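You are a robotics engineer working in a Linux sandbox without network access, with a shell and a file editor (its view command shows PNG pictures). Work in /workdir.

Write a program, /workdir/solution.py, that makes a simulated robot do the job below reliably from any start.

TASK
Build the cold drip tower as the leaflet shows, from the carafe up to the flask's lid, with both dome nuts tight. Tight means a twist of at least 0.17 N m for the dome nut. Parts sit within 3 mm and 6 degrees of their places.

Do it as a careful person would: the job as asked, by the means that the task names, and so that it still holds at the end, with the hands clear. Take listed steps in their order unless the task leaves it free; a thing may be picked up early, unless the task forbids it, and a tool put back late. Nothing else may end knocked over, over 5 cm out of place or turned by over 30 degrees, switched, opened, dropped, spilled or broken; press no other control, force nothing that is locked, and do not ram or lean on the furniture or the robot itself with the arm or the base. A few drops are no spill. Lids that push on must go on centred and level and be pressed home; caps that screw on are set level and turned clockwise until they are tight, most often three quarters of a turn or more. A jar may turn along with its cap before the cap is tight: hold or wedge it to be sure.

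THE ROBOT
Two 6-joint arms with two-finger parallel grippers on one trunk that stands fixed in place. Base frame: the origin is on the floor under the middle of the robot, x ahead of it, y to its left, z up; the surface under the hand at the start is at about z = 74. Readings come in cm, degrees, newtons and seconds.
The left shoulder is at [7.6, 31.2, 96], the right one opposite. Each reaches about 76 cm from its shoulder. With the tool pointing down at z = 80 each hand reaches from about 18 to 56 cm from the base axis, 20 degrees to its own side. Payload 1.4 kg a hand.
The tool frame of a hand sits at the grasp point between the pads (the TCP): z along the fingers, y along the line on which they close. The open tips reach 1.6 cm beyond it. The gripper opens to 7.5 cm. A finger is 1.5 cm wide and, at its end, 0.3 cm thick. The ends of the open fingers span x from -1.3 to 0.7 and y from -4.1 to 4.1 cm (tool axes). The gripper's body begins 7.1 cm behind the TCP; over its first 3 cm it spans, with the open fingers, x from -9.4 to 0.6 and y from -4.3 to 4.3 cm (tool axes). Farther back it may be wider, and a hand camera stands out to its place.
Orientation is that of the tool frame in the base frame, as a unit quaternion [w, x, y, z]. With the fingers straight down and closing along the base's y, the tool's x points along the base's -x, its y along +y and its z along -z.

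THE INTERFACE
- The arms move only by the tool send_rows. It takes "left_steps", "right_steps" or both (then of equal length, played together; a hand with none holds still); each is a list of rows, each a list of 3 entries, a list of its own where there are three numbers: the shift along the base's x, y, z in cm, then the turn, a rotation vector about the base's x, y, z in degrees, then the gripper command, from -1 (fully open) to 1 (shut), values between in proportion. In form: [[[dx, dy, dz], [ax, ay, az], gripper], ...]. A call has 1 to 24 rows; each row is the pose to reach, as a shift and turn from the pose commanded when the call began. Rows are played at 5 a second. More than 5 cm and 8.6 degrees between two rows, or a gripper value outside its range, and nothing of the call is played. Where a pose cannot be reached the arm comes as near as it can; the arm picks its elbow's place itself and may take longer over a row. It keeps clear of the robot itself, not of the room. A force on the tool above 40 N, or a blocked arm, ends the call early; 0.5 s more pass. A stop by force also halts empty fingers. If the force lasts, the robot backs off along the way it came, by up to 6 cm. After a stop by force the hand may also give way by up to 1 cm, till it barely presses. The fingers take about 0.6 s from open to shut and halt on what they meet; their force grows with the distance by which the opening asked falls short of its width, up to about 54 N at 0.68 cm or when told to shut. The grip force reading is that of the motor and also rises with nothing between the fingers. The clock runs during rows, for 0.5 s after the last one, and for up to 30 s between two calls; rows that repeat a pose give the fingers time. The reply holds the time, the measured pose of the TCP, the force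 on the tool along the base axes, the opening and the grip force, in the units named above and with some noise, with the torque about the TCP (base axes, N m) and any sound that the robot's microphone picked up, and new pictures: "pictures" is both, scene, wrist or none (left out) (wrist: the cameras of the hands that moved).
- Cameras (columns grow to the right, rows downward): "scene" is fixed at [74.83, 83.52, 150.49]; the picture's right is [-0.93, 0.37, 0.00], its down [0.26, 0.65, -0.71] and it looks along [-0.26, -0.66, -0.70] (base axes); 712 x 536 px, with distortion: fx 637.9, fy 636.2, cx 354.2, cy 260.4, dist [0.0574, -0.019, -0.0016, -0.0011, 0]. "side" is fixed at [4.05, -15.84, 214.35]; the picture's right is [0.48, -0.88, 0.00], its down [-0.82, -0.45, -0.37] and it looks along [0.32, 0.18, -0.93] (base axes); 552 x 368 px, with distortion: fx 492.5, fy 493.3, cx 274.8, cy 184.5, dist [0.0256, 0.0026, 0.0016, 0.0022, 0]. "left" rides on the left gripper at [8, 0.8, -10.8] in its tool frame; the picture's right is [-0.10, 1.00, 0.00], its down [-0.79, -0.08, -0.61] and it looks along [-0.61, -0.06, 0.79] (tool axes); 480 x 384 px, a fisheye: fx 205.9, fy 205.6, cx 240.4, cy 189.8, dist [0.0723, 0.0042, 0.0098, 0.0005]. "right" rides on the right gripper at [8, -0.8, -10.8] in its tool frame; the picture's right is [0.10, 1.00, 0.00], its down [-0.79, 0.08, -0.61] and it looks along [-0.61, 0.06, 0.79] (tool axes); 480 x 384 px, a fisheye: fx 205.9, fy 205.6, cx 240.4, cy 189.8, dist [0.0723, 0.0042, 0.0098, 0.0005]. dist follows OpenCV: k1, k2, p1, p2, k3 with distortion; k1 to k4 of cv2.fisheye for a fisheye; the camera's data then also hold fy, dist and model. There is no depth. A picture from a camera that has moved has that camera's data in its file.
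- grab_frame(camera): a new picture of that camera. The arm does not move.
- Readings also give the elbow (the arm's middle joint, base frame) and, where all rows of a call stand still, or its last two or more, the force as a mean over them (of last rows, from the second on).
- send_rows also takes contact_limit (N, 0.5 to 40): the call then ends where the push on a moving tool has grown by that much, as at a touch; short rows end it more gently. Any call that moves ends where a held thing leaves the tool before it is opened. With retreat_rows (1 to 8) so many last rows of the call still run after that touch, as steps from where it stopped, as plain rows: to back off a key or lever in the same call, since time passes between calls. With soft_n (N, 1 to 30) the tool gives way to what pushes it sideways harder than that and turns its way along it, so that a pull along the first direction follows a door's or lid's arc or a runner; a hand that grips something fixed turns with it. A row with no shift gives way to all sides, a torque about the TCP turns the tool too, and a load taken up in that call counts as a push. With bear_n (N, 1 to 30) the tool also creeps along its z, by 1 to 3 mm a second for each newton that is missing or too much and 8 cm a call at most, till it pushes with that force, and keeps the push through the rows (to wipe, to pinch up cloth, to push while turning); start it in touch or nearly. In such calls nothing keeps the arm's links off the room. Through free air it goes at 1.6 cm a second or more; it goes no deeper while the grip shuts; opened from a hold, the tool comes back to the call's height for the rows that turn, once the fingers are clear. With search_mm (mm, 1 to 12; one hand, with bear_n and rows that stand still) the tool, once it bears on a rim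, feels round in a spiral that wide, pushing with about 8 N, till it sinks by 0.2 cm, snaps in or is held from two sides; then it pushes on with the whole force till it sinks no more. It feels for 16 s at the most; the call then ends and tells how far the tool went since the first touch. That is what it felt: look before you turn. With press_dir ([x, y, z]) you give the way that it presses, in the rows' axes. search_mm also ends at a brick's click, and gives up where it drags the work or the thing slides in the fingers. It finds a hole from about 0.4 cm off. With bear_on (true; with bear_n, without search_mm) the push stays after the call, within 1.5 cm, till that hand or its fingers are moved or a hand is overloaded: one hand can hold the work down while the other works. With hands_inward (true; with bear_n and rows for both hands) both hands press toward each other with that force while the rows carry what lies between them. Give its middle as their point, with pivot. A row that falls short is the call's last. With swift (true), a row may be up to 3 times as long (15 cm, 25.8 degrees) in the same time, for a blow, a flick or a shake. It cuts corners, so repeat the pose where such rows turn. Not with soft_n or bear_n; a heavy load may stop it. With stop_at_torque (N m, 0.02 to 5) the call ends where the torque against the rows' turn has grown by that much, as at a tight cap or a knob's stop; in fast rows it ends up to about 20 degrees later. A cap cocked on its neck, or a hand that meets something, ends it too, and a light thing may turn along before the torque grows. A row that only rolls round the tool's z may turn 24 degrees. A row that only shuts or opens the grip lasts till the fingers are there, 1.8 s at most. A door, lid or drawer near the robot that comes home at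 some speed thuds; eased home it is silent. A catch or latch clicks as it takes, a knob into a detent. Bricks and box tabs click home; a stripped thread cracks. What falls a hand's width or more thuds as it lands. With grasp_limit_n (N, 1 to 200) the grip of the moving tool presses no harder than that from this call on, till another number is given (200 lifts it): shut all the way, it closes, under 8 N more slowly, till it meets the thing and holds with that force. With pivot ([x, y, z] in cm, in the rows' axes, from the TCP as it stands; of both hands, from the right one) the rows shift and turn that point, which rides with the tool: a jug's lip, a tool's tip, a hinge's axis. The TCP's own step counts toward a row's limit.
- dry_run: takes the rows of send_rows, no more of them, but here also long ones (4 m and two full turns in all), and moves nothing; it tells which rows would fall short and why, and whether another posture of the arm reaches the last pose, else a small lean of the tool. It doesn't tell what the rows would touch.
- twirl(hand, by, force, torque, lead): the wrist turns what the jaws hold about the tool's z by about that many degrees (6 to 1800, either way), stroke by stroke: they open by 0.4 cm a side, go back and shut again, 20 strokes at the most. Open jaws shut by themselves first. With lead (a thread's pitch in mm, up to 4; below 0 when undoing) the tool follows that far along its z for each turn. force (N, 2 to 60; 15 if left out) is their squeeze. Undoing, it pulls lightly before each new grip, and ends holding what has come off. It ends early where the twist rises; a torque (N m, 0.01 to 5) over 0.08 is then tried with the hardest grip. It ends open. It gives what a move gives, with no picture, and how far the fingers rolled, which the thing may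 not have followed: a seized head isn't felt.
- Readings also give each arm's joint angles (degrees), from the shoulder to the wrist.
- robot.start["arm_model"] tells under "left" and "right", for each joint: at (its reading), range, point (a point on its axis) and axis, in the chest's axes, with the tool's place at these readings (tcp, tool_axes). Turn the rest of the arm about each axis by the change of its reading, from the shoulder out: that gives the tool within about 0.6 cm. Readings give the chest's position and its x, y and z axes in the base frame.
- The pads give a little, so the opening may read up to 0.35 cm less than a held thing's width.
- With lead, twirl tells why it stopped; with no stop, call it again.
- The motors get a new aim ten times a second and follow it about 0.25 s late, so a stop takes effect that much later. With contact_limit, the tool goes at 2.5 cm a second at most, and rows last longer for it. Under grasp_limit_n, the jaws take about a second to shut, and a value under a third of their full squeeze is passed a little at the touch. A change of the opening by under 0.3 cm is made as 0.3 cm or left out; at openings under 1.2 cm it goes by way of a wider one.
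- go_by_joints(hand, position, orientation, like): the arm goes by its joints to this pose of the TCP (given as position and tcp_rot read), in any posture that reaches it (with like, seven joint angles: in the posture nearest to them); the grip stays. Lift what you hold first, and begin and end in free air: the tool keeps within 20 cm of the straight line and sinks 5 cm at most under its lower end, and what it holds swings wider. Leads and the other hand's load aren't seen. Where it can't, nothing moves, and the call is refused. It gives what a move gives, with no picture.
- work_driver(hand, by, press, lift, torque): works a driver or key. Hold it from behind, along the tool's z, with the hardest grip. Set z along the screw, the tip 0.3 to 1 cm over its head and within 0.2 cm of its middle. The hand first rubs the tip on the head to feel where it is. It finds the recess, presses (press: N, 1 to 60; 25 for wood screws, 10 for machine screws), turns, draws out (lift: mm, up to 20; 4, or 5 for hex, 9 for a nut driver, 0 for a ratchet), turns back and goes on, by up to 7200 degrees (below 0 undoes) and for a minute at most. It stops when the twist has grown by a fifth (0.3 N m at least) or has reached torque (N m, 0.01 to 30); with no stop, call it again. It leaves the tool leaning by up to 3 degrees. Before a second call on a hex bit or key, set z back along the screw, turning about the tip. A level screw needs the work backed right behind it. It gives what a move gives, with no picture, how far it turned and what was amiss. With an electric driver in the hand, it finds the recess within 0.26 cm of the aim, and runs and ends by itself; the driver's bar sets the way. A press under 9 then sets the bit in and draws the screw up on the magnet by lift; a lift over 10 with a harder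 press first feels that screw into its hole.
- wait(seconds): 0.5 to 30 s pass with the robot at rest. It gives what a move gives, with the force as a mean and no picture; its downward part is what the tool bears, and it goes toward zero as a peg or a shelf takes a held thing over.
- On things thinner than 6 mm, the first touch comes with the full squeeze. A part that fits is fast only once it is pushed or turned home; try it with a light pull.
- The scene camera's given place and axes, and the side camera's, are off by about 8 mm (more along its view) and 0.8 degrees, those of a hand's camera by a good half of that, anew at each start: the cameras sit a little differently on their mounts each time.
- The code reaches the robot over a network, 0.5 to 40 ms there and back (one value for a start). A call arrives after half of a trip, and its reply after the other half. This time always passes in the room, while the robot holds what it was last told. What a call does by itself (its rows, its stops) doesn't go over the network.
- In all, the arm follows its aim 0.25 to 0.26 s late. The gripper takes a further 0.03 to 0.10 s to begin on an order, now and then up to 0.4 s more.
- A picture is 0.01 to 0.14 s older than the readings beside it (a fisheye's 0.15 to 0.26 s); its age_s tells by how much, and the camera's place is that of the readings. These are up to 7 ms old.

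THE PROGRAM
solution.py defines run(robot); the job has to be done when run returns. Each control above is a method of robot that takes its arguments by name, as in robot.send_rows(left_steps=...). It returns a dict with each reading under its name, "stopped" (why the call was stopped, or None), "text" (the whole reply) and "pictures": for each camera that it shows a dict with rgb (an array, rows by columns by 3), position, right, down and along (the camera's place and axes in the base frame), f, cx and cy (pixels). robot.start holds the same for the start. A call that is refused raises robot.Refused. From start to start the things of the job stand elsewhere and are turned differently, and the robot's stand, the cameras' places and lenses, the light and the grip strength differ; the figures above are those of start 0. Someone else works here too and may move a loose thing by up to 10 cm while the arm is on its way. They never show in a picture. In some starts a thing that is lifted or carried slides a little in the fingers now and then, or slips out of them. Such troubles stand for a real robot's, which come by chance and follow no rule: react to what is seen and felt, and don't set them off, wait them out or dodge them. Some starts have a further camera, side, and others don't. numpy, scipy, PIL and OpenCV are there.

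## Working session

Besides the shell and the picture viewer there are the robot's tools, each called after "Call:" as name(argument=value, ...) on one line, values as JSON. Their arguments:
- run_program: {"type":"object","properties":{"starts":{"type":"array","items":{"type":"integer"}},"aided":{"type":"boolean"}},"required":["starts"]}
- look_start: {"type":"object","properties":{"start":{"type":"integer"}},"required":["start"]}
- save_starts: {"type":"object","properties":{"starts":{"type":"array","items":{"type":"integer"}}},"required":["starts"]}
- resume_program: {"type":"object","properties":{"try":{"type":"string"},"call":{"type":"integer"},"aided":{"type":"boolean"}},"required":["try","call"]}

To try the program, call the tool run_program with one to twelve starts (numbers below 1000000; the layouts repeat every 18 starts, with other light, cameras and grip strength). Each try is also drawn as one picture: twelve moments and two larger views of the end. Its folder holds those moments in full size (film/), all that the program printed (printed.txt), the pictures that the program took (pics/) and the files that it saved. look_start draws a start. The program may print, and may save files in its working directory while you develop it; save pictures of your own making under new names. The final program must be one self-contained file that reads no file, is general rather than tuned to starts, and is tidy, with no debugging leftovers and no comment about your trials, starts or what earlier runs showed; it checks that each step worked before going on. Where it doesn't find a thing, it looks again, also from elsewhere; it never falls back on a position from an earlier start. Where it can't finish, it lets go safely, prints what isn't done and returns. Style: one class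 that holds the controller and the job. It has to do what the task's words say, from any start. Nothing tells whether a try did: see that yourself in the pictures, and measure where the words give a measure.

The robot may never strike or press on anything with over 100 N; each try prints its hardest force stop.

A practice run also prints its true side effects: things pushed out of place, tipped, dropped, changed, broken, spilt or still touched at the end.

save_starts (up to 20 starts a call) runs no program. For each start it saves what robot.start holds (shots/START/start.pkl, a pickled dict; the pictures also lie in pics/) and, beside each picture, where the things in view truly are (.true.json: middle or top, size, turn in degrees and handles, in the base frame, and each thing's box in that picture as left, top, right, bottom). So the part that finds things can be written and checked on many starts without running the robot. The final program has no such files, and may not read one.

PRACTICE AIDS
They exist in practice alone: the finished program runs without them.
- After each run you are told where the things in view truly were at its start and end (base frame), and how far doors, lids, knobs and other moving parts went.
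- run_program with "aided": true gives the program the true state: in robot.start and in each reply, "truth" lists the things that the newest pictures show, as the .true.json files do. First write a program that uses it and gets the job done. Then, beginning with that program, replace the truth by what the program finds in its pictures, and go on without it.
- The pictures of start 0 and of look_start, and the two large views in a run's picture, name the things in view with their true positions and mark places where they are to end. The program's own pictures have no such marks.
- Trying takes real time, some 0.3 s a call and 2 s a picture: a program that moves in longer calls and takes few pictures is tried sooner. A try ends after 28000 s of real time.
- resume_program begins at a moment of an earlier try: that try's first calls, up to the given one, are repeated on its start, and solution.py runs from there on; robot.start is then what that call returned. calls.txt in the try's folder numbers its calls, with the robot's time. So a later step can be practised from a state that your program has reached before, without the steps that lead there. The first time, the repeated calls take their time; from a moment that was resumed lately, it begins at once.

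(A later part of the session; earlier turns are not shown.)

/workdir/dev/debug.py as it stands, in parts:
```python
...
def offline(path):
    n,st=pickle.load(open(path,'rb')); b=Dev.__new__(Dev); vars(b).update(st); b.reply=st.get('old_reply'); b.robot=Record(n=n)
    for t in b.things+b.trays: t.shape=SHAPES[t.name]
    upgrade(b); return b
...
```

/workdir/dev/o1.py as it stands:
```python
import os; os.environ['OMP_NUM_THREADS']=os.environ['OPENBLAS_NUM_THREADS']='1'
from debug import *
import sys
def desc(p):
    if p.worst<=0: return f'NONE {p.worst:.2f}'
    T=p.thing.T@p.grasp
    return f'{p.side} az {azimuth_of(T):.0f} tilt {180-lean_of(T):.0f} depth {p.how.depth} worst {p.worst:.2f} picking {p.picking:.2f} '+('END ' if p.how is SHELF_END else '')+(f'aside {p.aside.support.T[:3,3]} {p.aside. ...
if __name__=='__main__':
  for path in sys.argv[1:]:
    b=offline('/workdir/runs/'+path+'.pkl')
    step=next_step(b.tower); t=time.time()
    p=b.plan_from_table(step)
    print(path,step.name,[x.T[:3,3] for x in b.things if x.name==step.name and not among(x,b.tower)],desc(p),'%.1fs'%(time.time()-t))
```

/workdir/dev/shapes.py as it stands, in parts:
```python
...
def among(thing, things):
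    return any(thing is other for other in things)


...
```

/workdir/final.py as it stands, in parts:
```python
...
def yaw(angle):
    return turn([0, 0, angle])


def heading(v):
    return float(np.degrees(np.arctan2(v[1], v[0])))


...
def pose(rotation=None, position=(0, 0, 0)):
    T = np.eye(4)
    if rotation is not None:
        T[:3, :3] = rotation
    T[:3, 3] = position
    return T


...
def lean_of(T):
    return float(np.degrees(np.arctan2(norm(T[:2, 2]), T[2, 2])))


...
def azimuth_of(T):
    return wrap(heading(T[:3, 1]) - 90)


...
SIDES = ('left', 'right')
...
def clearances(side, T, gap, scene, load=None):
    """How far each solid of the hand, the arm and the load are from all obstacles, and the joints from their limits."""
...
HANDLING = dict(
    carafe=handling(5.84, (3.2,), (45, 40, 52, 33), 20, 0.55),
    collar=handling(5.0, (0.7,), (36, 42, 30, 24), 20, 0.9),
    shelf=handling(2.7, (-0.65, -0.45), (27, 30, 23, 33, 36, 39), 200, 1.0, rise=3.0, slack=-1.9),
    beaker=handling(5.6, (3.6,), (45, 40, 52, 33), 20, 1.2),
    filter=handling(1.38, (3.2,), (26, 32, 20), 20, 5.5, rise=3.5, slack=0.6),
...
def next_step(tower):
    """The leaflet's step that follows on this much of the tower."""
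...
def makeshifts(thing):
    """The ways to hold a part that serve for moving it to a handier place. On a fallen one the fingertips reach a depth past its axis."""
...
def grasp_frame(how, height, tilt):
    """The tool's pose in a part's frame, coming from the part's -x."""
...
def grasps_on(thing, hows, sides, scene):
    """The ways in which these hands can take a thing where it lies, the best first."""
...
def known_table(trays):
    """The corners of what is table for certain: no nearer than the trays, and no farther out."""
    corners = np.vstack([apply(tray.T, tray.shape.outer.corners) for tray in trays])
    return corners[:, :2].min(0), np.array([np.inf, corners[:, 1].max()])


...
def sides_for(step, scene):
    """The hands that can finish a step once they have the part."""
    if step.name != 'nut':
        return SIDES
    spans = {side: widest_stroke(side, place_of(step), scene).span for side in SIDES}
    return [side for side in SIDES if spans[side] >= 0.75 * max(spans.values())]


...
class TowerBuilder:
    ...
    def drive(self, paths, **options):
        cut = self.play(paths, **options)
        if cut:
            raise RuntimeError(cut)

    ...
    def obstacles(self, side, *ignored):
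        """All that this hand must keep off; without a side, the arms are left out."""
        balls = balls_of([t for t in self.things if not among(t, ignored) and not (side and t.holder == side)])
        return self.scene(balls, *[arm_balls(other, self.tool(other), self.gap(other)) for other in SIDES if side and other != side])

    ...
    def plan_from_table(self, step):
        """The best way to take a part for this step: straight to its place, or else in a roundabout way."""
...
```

```bash
cd /workdir/runs; grep -H "LOST\|not in the hand\|left the fingers\|turned in the fingers\|CUT.*left the tool" 04*/log.txt 05*/log.txt | sed 's/log.txt://; s/RuntimeError//; s/; the commanded.*//; s/  */ /g' | cut -c1-130 | grep -v "TROUBLE.*stopped in row"; cd ../dev; python3 show.py 059_start137 nut- 4 225 226 227; cp ../v/s.png ../v/a.png; python3 show.py 059_start135 nut- 4 237 238 239; python3 -c "
import cv2,numpy as np
a=cv2.imread('/workdir/v/a.png');b=cv2.imread('/workdir/v/s.png');cv2.imwrite('/workdir/v/s.png',np.vstack([a[:440],b[:440]]))"
```

```text
043_start1/[507 578s] TROUBLE ('the shelf is not in the hand as it should be') pick:479 < fetch:511 < add_part:699 < persist:788
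043_start1/[524 609s] TROUBLE ('the shelf is not in the hand as it should be') pick:479 < fetch:511 < add_part:699 < persist:788
043_start10/[533 618s] TROUBLE ('the shelf is not in the hand as it should be') pick:479 < fetch:511 < add_part:699 < persist:788
043_start10/[738 847s] CUT stopped in row 16 (left hand): the held thing left the tool
043_start10/[738 847s] LOST seal [ 45.97 16.66 107.69] gap 1.84
043_start12/[19 31s] CUT stopped in row 6 (left hand): the held thing left the tool
043_start12/[19 31s] LOST carafe [49.05 44.37 78.63] gap 4.08
043_start12/[99 133s] TROUBLE ('the shelf is not in the hand as it should be') pick:479 < fetch:511 < add_part:699 < persist:788
043_start7/[145 172s] TROUBLE ('the shelf is not in the hand as it should be') pick:479 < fetch:511 < add_part:699 < persist:788
043_start7/[162 199s] TROUBLE ('the shelf is not in the hand as it should be') pick:479 < fetch:511 < add_part:699 < persist:788
043_start8/[90 106s] TROUBLE ('the shelf is not in the hand as it should be') pick:479 < fetch:511 < add_part:699 < persist:788
047_start4/[377 476s] TROUBLE ('the shelf is not in the hand as it should be') pick:509 < fetch:556 < add_part:764 < persist:854
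048_start34/[387 482s] CUT stopped in row 5 (right hand): the held thing left the tool
048_start34/[387 482s] LOST nut [ 27.86 -34.33 74.48] gap 0.0
050_start31/[622 837s] CUT stopped in row 1 (right hand): the held thing left the tool
050_start31/[755 1021s] CUT stopped in row 4 (left hand): the held thing left the tool
050_start34/[467 594s] CUT stopped in row 1 (right hand): the held thing left the tool
050_start34/[488 626s] TROUBLE ('the nut has turned in the fingers') check_grip:642 < stand:612 < fetch:588 < add_part:801 < persi
050_start43/[46 87s] TROUBLE ('the carafe is not in the hand as it should be') pick:539 < fetch:586 < add_part:801 < persist:892
050_start43/[64 109s] TROUBLE ('the carafe is not in the hand as it should be') pick:539 < fetch:586 < add_part:801 < persist:892
051_start38/[673 875s] TROUBLE ('the nut has turned in the fingers') check_grip:703 < line_up:733 < seat:721 < add_part:870 < pers
051_start45/[236 337s] CUT stopped in row 7 (left hand): the held thing left the tool
051_start45/[236 337s] LOST dish [38.71 26.25 86.25] gap 2.77
051_start45/[743 1064s] CUT stopped in row 6 (right hand): the held thing left the tool
051_start45/[743 1064s] LOST valve [ 33.44 -14.77 88.42] gap 3.31
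051_start45/[854 1226s] CUT stopped in row 4 (right hand): the held thing left the tool
051_start45/[854 1226s] LOST valve [ 30.83 -12.21 77.85] gap 2.47
051_start50/[25 79s] CUT stopped in row 21 (left hand): the held thing left the tool
051_start50/[25 79s] LOST carafe [36.98 32.51 90.52] gap 3.28
051_start52/[514 704s] CUT stopped in row 4 (left hand): the held thing left the tool
051_start52/[587 821s] TROUBLE ('the nut has left the fingers') inspect:708 < seat:719 < add_part:870 < persist:959
051_start52/[587 821s] LOST nut [ 33.52 14.78 104.45] gap 0.02
051_start52/[725 1016s] TROUBLE ('the nut has turned in the fingers') check_grip:703 < line_up:737 < seat:721 < add_part:870 < per
053_start50/[25 79s] LOST carafe [36.98 32.51 90.52] gap 3.28
054_start50/[25 79s] LOST carafe [36.98 32.51 90.52] gap 3.28
054_start50/[40 116s] CUT stopped in row 6 (left hand): the held thing left the tool
054_start50/[40 116s] LOST carafe [36.85 37.35 81.55] gap 2.78
055_start54/[498 617s] CUT stopped in row 5 (right hand): the held thing left the tool
055_start54/[498 617s] LOST nut [ 37.99 -22.3 85.61] gap 0.0
055_start54/[789 1111s] CUT stopped in row 4 (left hand): the held thing left the tool
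055_start55/[357 467s] CUT stopped in row 11 (left hand): the held thing left the tool
055_start55/[357 467s] LOST spacer [ 21.86 1.72 108.2 ] gap 0.0
055_start56/[705 993s] CUT stopped in row 4 (right hand): the held thing left the tool
055_start67/[135 214s] TROUBLE ('the shelf has turned in the fingers') check_grip:769 < stand:739 < fetch:704 < add_part:937 < per
055_start67/[139 228s] TROUBLE ('the shelf has turned in the fingers') check_grip:769 < stand:739 < fetch:704 < add_part:937 < per
055_start67/[650 996s] CUT stopped in row 9 (right hand): the held thing left the tool
055_start67/[669 1029s] CUT stopped in row 1 (right hand): the held thing left the tool
055_start67/[700 1082s] CUT stopped in row 1 (right hand): the held thing left the tool
055_start67/[707 1093s] CUT stopped in row 1 (right hand): the held thing left the tool
055_start67/[714 1104s] CUT stopped in row 1 (right hand): the held thing left the tool
055_start67/[719 1113s] CUT stopped in row 4 (right hand): the held thing left the tool
055_start67/[771 1201s] CUT stopped in row 9 (right hand): the held thing left the tool
055_start67/[777 1211s] CUT stopped in row 9 (right hand): the held thing left the tool
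055_start67/[781 1219s] CUT stopped in row 8 (right hand): the held thing left the tool
055_start67/[785 1229s] CUT stopped in row 9 (right hand): the held thing left the tool
055_start67/[792 1239s] CUT stopped in row 6 (right hand): the held thing left the tool
055_start67/[799 1249s] CUT stopped in row 1 (right hand): the held thing left the tool
055_start67/[806 1261s] CUT stopped in row 5 (right hand): the held thing left the tool
055_start67/[812 1272s] CUT stopped in row 8 (right hand): the held thing left the tool
055_start67/[816 1280s] CUT stopped in row 9 (right hand): the held thing left the tool
055_start67/[825 1296s] CUT stopped in row 6 (right hand): the held thing left the tool
055_start67/[832 1308s] CUT stopped in row 9 (right hand): the held thing left the tool
055_start67/[846 1332s] CUT stopped in row 6 (right hand): the held thing left the tool
055_start67/[986 1521s] CUT stopped in row 4 (right hand): the held thing left the tool
055_start67/[986 1521s] LOST nut [ 42.41 -1.86 104.39] gap 0.0
055_start69/[25 47s] CUT stopped in row 11 (left hand): the held thing left the tool
055_start69/[25 47s] LOST carafe [36.06 64.35 78.7 ] gap 2.16
055_start69/[171 259s] TROUBLE ('the beaker is not in the hand as it should be') pick:605 < fetch:702 < add_part:937 < persist:103
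055_start79/[330 452s] TROUBLE ('the spacer has turned in the fingers') check_grip:769 < line_up:799 < seat:787 < add_part:939 < p
059_start123/[141 209s] TROUBLE ('the beaker is not in the hand as it should be') pick:2027 < pick:2706 < fetch:2127 < add_part:23
059_start123/[156 236s] CUT stopped in row 9 (left hand): the held thing left the tool
059_start123/[156 236s] LOST beaker [53.8 48.24 85.16] gap 1.99
059_start123/[461 694s] CUT stopped in row 6 (left hand): the held thing left the tool
059_start123/[461 694s] LOST nut [ 23.48 -11.44 78.7 ] gap 0.0
059_start123/[617 981s] CUT stopped in row 6 (right hand): the held thing left the tool
059_start123/[617 981s] LOST nut [ 24.43 -19.28 86.95] gap 0.0
059_start135/[555 811s] CUT stopped in row 6 (left hand): the held thing left the tool
059_start135/[555 811s] LOST nut [ 25.47 -18. 84.98] gap 0.0
059_start137/[490 763s] CUT stopped in row 9 (left hand): the held thing left the tool
059_start137/[490 763s] LOST nut [ 30.36 -20.25 78.69] gap 1.11
```

View /workdir/v/s.png

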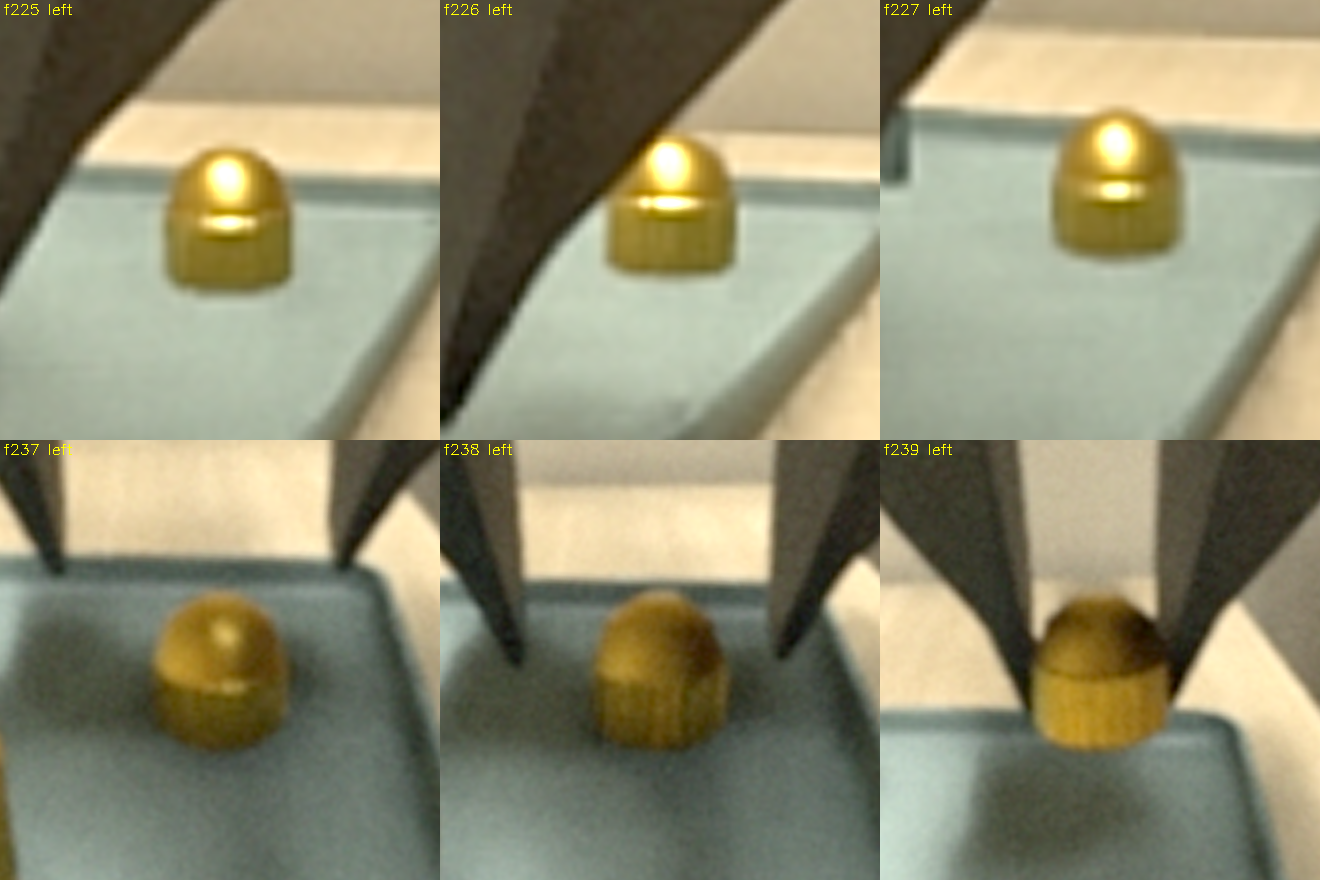

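```bash
cd /workdir/dev; cat > o8.py <<'EOT'
from o1 import *
b=offline('/workdir/runs/059_start135/state_t2.pkl'); step=next_step(b.tower)
nut=[t for t in b.things if t.name=='nut' and not among(t,b.tower)][0]
print(nut.T,lean_of(nut.T),[ (t.T[:3,3],heading(t.T[:3,0])) for t in b.trays],known_table(b.trays))
def tr(T):
    nut.T=T; sc=b.obstacles(None,nut); print('--',T[:3,3],lean_of(T),'sides',sides_for(step,sc))
    for hows in ([HANDLING['nut']],makeshifts(nut)):
        o=grasps_on(nut,hows,SIDES,sc); print(len(o),[(x.side,'%.2f'%x.picking,'%.0f'%azimuth_of(T@x.grasp),'%.0f'%(180-lean_of(T@x.grasp))) for x in o[:6]])
    print(desc(b.plan_from_table(step)))
T=nut.T; tr(T); tr(pose(None,T[:3,3])); tr(pose(None,[*T[:2,3],74.4])); tr(pose(None,[25.5,-20.9,74.4]))
sc=b.obstacles(None,nut)
for az in range(-130,131,20):
  for side in SIDES:
    G=nut.T@pose(yaw(az))@grasp_frame(HANDLING['nut'],.35,36); g,m=clearances(side,G,4.6,sc)
    if m>0: print(side,az,g,m)
EOT
python3 o8.py; python3 show.py 059_start135 nut- 6 240 241; sed -n 1,75p shapes.py
```

```text
[[  0.95  -0.29  -0.08  25.81]
 [  0.28   0.96  -0.05 -20.83]
 [  0.09   0.03   1.    74.16]
 [  0.     0.     0.     1.  ]] 5.62090231610224 [(array([38.62, 43.63, 74.  ]), 90.02411529312184), (array([ 39.17, -19.68,  74.  ]), 84.1727107744485)] (array([ 22.73, -34.7 ]), array([  inf, 57.18]))
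-- [ 25.81 -20.83  74.16] 5.62090231610224 sides ['left', 'right']
0 []
0 []
NONE -9.00
-- [ 25.81 -20.83  74.16] 0.0 sides ['left', 'right']
6 [('right', '0.66', '82', '36'), ('right', '0.66', '82', '42'), ('right', '0.68', '68', '30'), ('left', '0.68', '-83', '42'), ('left', '0.54', '-83', '36'), ('left', '0.66', '-128', '30')]
10 [('right', '0.66', '82', '36'), ('right', '0.67', '75', '27'), ('right', '0.66', '82', '45'), ('right', '0.67', '75', '18'), ('right', '0.65', '90', '9'), ('right', '0.64', '98', '0')]
right az 82 tilt 36 depth None worst 0.66 picking 0.66 
-- [ 25.81 -20.83  74.4 ] 0.0 sides ['left', 'right']
6 [('right', '1.21', '90', '36'), ('right', '1.20', '90', '42'), ('right', '1.22', '90', '30'), ('left', '0.92', '-83', '42'), ('left', '0.80', '-83', '36'), ('left', '0.98', '-128', '30')]
12 [('right', '1.21', '90', '36'), ('right', '1.23', '90', '27'), ('right', '1.19', '90', '45'), ('right', '1.20', '90', '18'), ('right', '1.06', '90', '9'), ('left', '0.98', '-128', '27')]
right az 90 tilt 36 depth None worst 1.21 picking 1.21 
-- [ 25.5 -20.9  74.4] 0.0 sides ['left', 'right']
6 [('right', '1.44', '105', '36'), ('right', '1.51', '98', '42'), ('right', '1.44', '105', '30'), ('left', '1.12', '-135', '36'), ('left', '1.23', '-83', '30'), ('left', '0.92', '-83', '42')]
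12 [('right', '1.44', '105', '36'), ('right', '1.44', '105', '27'), ('right', '1.37', '75', '18'), ('right', '1.19', '98', '45'), ('left', '1.75', '-75', '18'), ('right', '1.25', '90', '9')]
right az 105 tilt 36 depth None worst 1.44 picking 1.44 
left -130 [0.35 0.35 1.54 0.5  1.31 0.97 1.37 2.17 4.26 2.88 1.38 5.57 9.  ] 12.828987915505273
left -110 [0.35 0.35 1.49 0.   1.8  1.11 1.39 2.27 4.21 2.92 2.22 4.29 9.  ] 22.57454849631909
left -90 [0.35 0.35 1.52 0.16 3.05 1.04 1.9  2.89 4.79 3.81 2.54 2.14 9.  ] 28.662799082737095
left -70 [0.31 0.35 1.6  1.08 1.9  2.1  2.94 1.29 3.15 2.14 2.41 0.61 9.  ] 30.714168427603724
left -50 [-0.04  0.35  1.49  1.34  1.49  3.45  2.2   0.3   2.77 -1.71 -2.1   0.7   9.  ] 28.650435128903567
right -50 [-0.04  0.35  1.49  1.34  1.49  3.45  2.2   0.3   2.77 -1.71 -3.33  1.2   9.  ] 19.95290123193645
left -30 [ 0.09  0.35  1.77  1.47  1.87  3.55  1.89  0.23  2.6  -4.39 -5.4   0.9   9.  ] 22.56648028419705
right -30 [ 0.09  0.35  1.77  1.47  1.87  3.55  1.89  0.23  2.6  -4.39 -6.19  1.09  9.  ] 16.04812074425618
left -10 [ 0.35  0.35  1.78  1.62  2.51  3.31  2.32  1.1   3.08 -5.58 -6.19  1.22  9.  ] 12.881500479093262
right -10 [ 0.35  0.35  1.78  1.62  2.51  3.31  2.32  1.1   3.08 -5.58 -6.19 -0.73  9.  ] 7.618582867244584
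left 10 [ 0.35  0.3   1.51  1.84  3.31  2.51  2.32  1.1   3.08 -5.58 -6.19  1.64  9.  ] 0.7879798522683927
right 10 [ 0.35  0.3   1.51  1.84  3.31  2.51  2.32  1.1   3.08 -5.58 -6.19 -1.62  9.  ] 2.1504609223475484
right 30 [ 0.35 -0.04  1.67  1.77  3.46  1.87  1.89  0.23  2.6  -4.39 -5.4  -1.38  9.  ] 0.7880941409186164
right 50 [ 0.35  0.16  1.93  1.49  3.49  1.49  2.2   0.3   2.77 -1.71 -2.1   0.08  9.  ] 3.8141999812522442
right 70 [0.35 0.35 1.31 1.6  3.59 1.9  3.21 1.29 3.15 2.14 2.41 0.79 9.  ] 10.61749222573701
right 90 [0.35 0.35 1.32 1.6  2.95 3.05 3.55 3.1  4.9  5.04 3.98 1.84 9.  ] 19.763998147407477
right 110 [0.35 0.31 0.78 1.61 1.68 1.8  2.62 2.29 4.89 3.36 2.36 4.07 9.  ] 16.62356274643517
from geo import *

# ---------------------------------------------------------------- shapes

# Each material's chroma (log red/green, log blue/green, against the table's), its spread, and its range of log brightness.
COLOURS = dict(
    walnut=(0.17, -0.05, 0.07, 0.09, 3.2, 4.6), brass=(0.14, -0.58, 0.16, 0.21, 3.2, 5.2), steel=(-0.05, 0.1, 0.07, 0.1, 3.5, 5.5),
    white=(-0.12, 0.19, 0.052, 0.07, 3.8, 5.6), red=(0.6, 0.0, 0.17, 0.11, 3.2, 4.8), beech=(0.06, -0.09, 0.05, 0.07, 4.0, 5.2),
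    blue=(-0.28, 0.47, 0.14, 0.21, 3.1, 4.5), maroon=(0.4, 0.05, 0.22, 0.11, 3.1, 4.5), brown=(0.1, -0.06, 0.12, 0.14, 2.9, 4.3),
    bright=(-0.09, 0.17, 0.09, 0.12, 3.5, 5.6),
    glass=(-0.12, 0.1, 0.2, 0.2, 3.6, 5.4), tray=(-0.25, 0.2, 0.06, 0.07, 3.7, 4.9), black=(0, 0, 0.2, 0.25, 0, 3.8))
TABLE = 74.0
TRAY_FLOOR, TRAY_RIM, RIB_TOP = 0.4, 0.85, 1.55
RIB_PAIRS, RIB_SPAN = (1.6, 10.2), 4.8
PEG_ROW, PEG_SPAN = -5.6, 20.1
OPEN = 7.5
ROD_SPAN, ROD_TOP, SLEEVE_TOP, BASE_TOP = 7.8, 27.6, 13.5, 2.15
RODS = ((-ROD_SPAN, 0), (ROD_SPAN, 0))


def cone(r0, z0, r1, z1, colour, at=(0, 0), kind='cone', spacing=1.0):
    return Record(kind=kind, r0=r0, z0=z0, r1=r1, z1=z1, at=np.array(at, float), colour=colour, spacing=spacing, flat=False,
                  opaque=kind != 'bore' and colour != 'glass', middle=np.array([*at, (z0 + z1) / 2]))


def bore(r, z, colour, at=(0, 0)):
    return cone(r, z, r, z, colour, at, kind='bore')


def band(r, z0, z1, colour):
    return cone(r, z0, r, z1, colour, kind='band')


def lathe(colour, *profile):
    """Stacked cones from (radius, height) points."""
    solids = [cone(*a, *b, colour) for a, b in zip(profile, profile[1:]) if b[1] > a[1]]
    for solid, above in zip(solids, solids[1:] + [None]):
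        solid.flat = colour != 'glass' and solid.r1 > 1.5 and (above is None or above.r0 < solid.r1)
    return solids


def hull(corners, colour=None, lines=(), opaque=True, spacing=1.0):
    corners = np.array(list(corners), float)
    planes = ConvexHull(corners).equations
    planes = planes[np.unique(planes.round(4), axis=0, return_index=True)[1]]
    return Record(kind='hull', corners=corners, planes=planes, colour=colour, lines=lines, opaque=opaque, spacing=spacing,
                  middle=corners.mean(0))


def box(xs, ys, zs, opaque=True):
    return hull(itertools.product(xs, ys, zs), opaque=opaque)


def slab(hx, hy, corner, z0, z1, colour, opaque=True, spacing=1.5, shadowed=False):
    """A plate with rounded corners; the lower edges of a shadowed one are of no use in a picture."""
    arcs = np.radians(np.arange(4)[:, None] * 90 + (np.linspace(0, 90, 4) if corner else np.zeros(1)))
    signs = np.array([[1, 1], [-1, 1], [-1, -1], [1, -1]])[:, None]
    outline = (signs * [hx - corner, hy - corner] + corner * np.stack([np.cos(arcs), np.sin(arcs)], -1)).reshape(-1, 2)
    low, high = (np.c_[outline, np.full(len(outline), z)] for z in (z0, z1))
    lines = [(high[i - 1], high[i], True) for i in range(len(outline))] + [(a, b, False) for a, b in zip(low, high)]
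    lines += [(low[i - 1], low[i], False) for i in range(len(outline)) if not shadowed]
    return hull(np.vstack([low, high]), colour, lines, opaque, spacing)


def solid_balls(solid):
    """Balls (x, y, z, radius) that stand for a solid when clearances are measured."""
    if solid.kind == 'hull':
        low, high = solid.corners.min(0), solid.corners.max(0)
        axes = [np.linspace(a, b, 2 + int((b - a) / (1.2 * solid.spacing))) for a, b in zip(low, high)]
        points = np.array(list(itertools.product(*axes)))
        depth = (points @ solid.planes[:, :3].T + solid.planes[:, 3]).max(1)
        points = np.vstack([solid.corners, points[np.abs(depth) < 0.5]])
        return np.c_[points, np.full(len(points), 0.05)]
    balls = []
    for t in np.linspace(0, 1, 2 + int((solid.z1 - solid.z0) / 0.9)):
```

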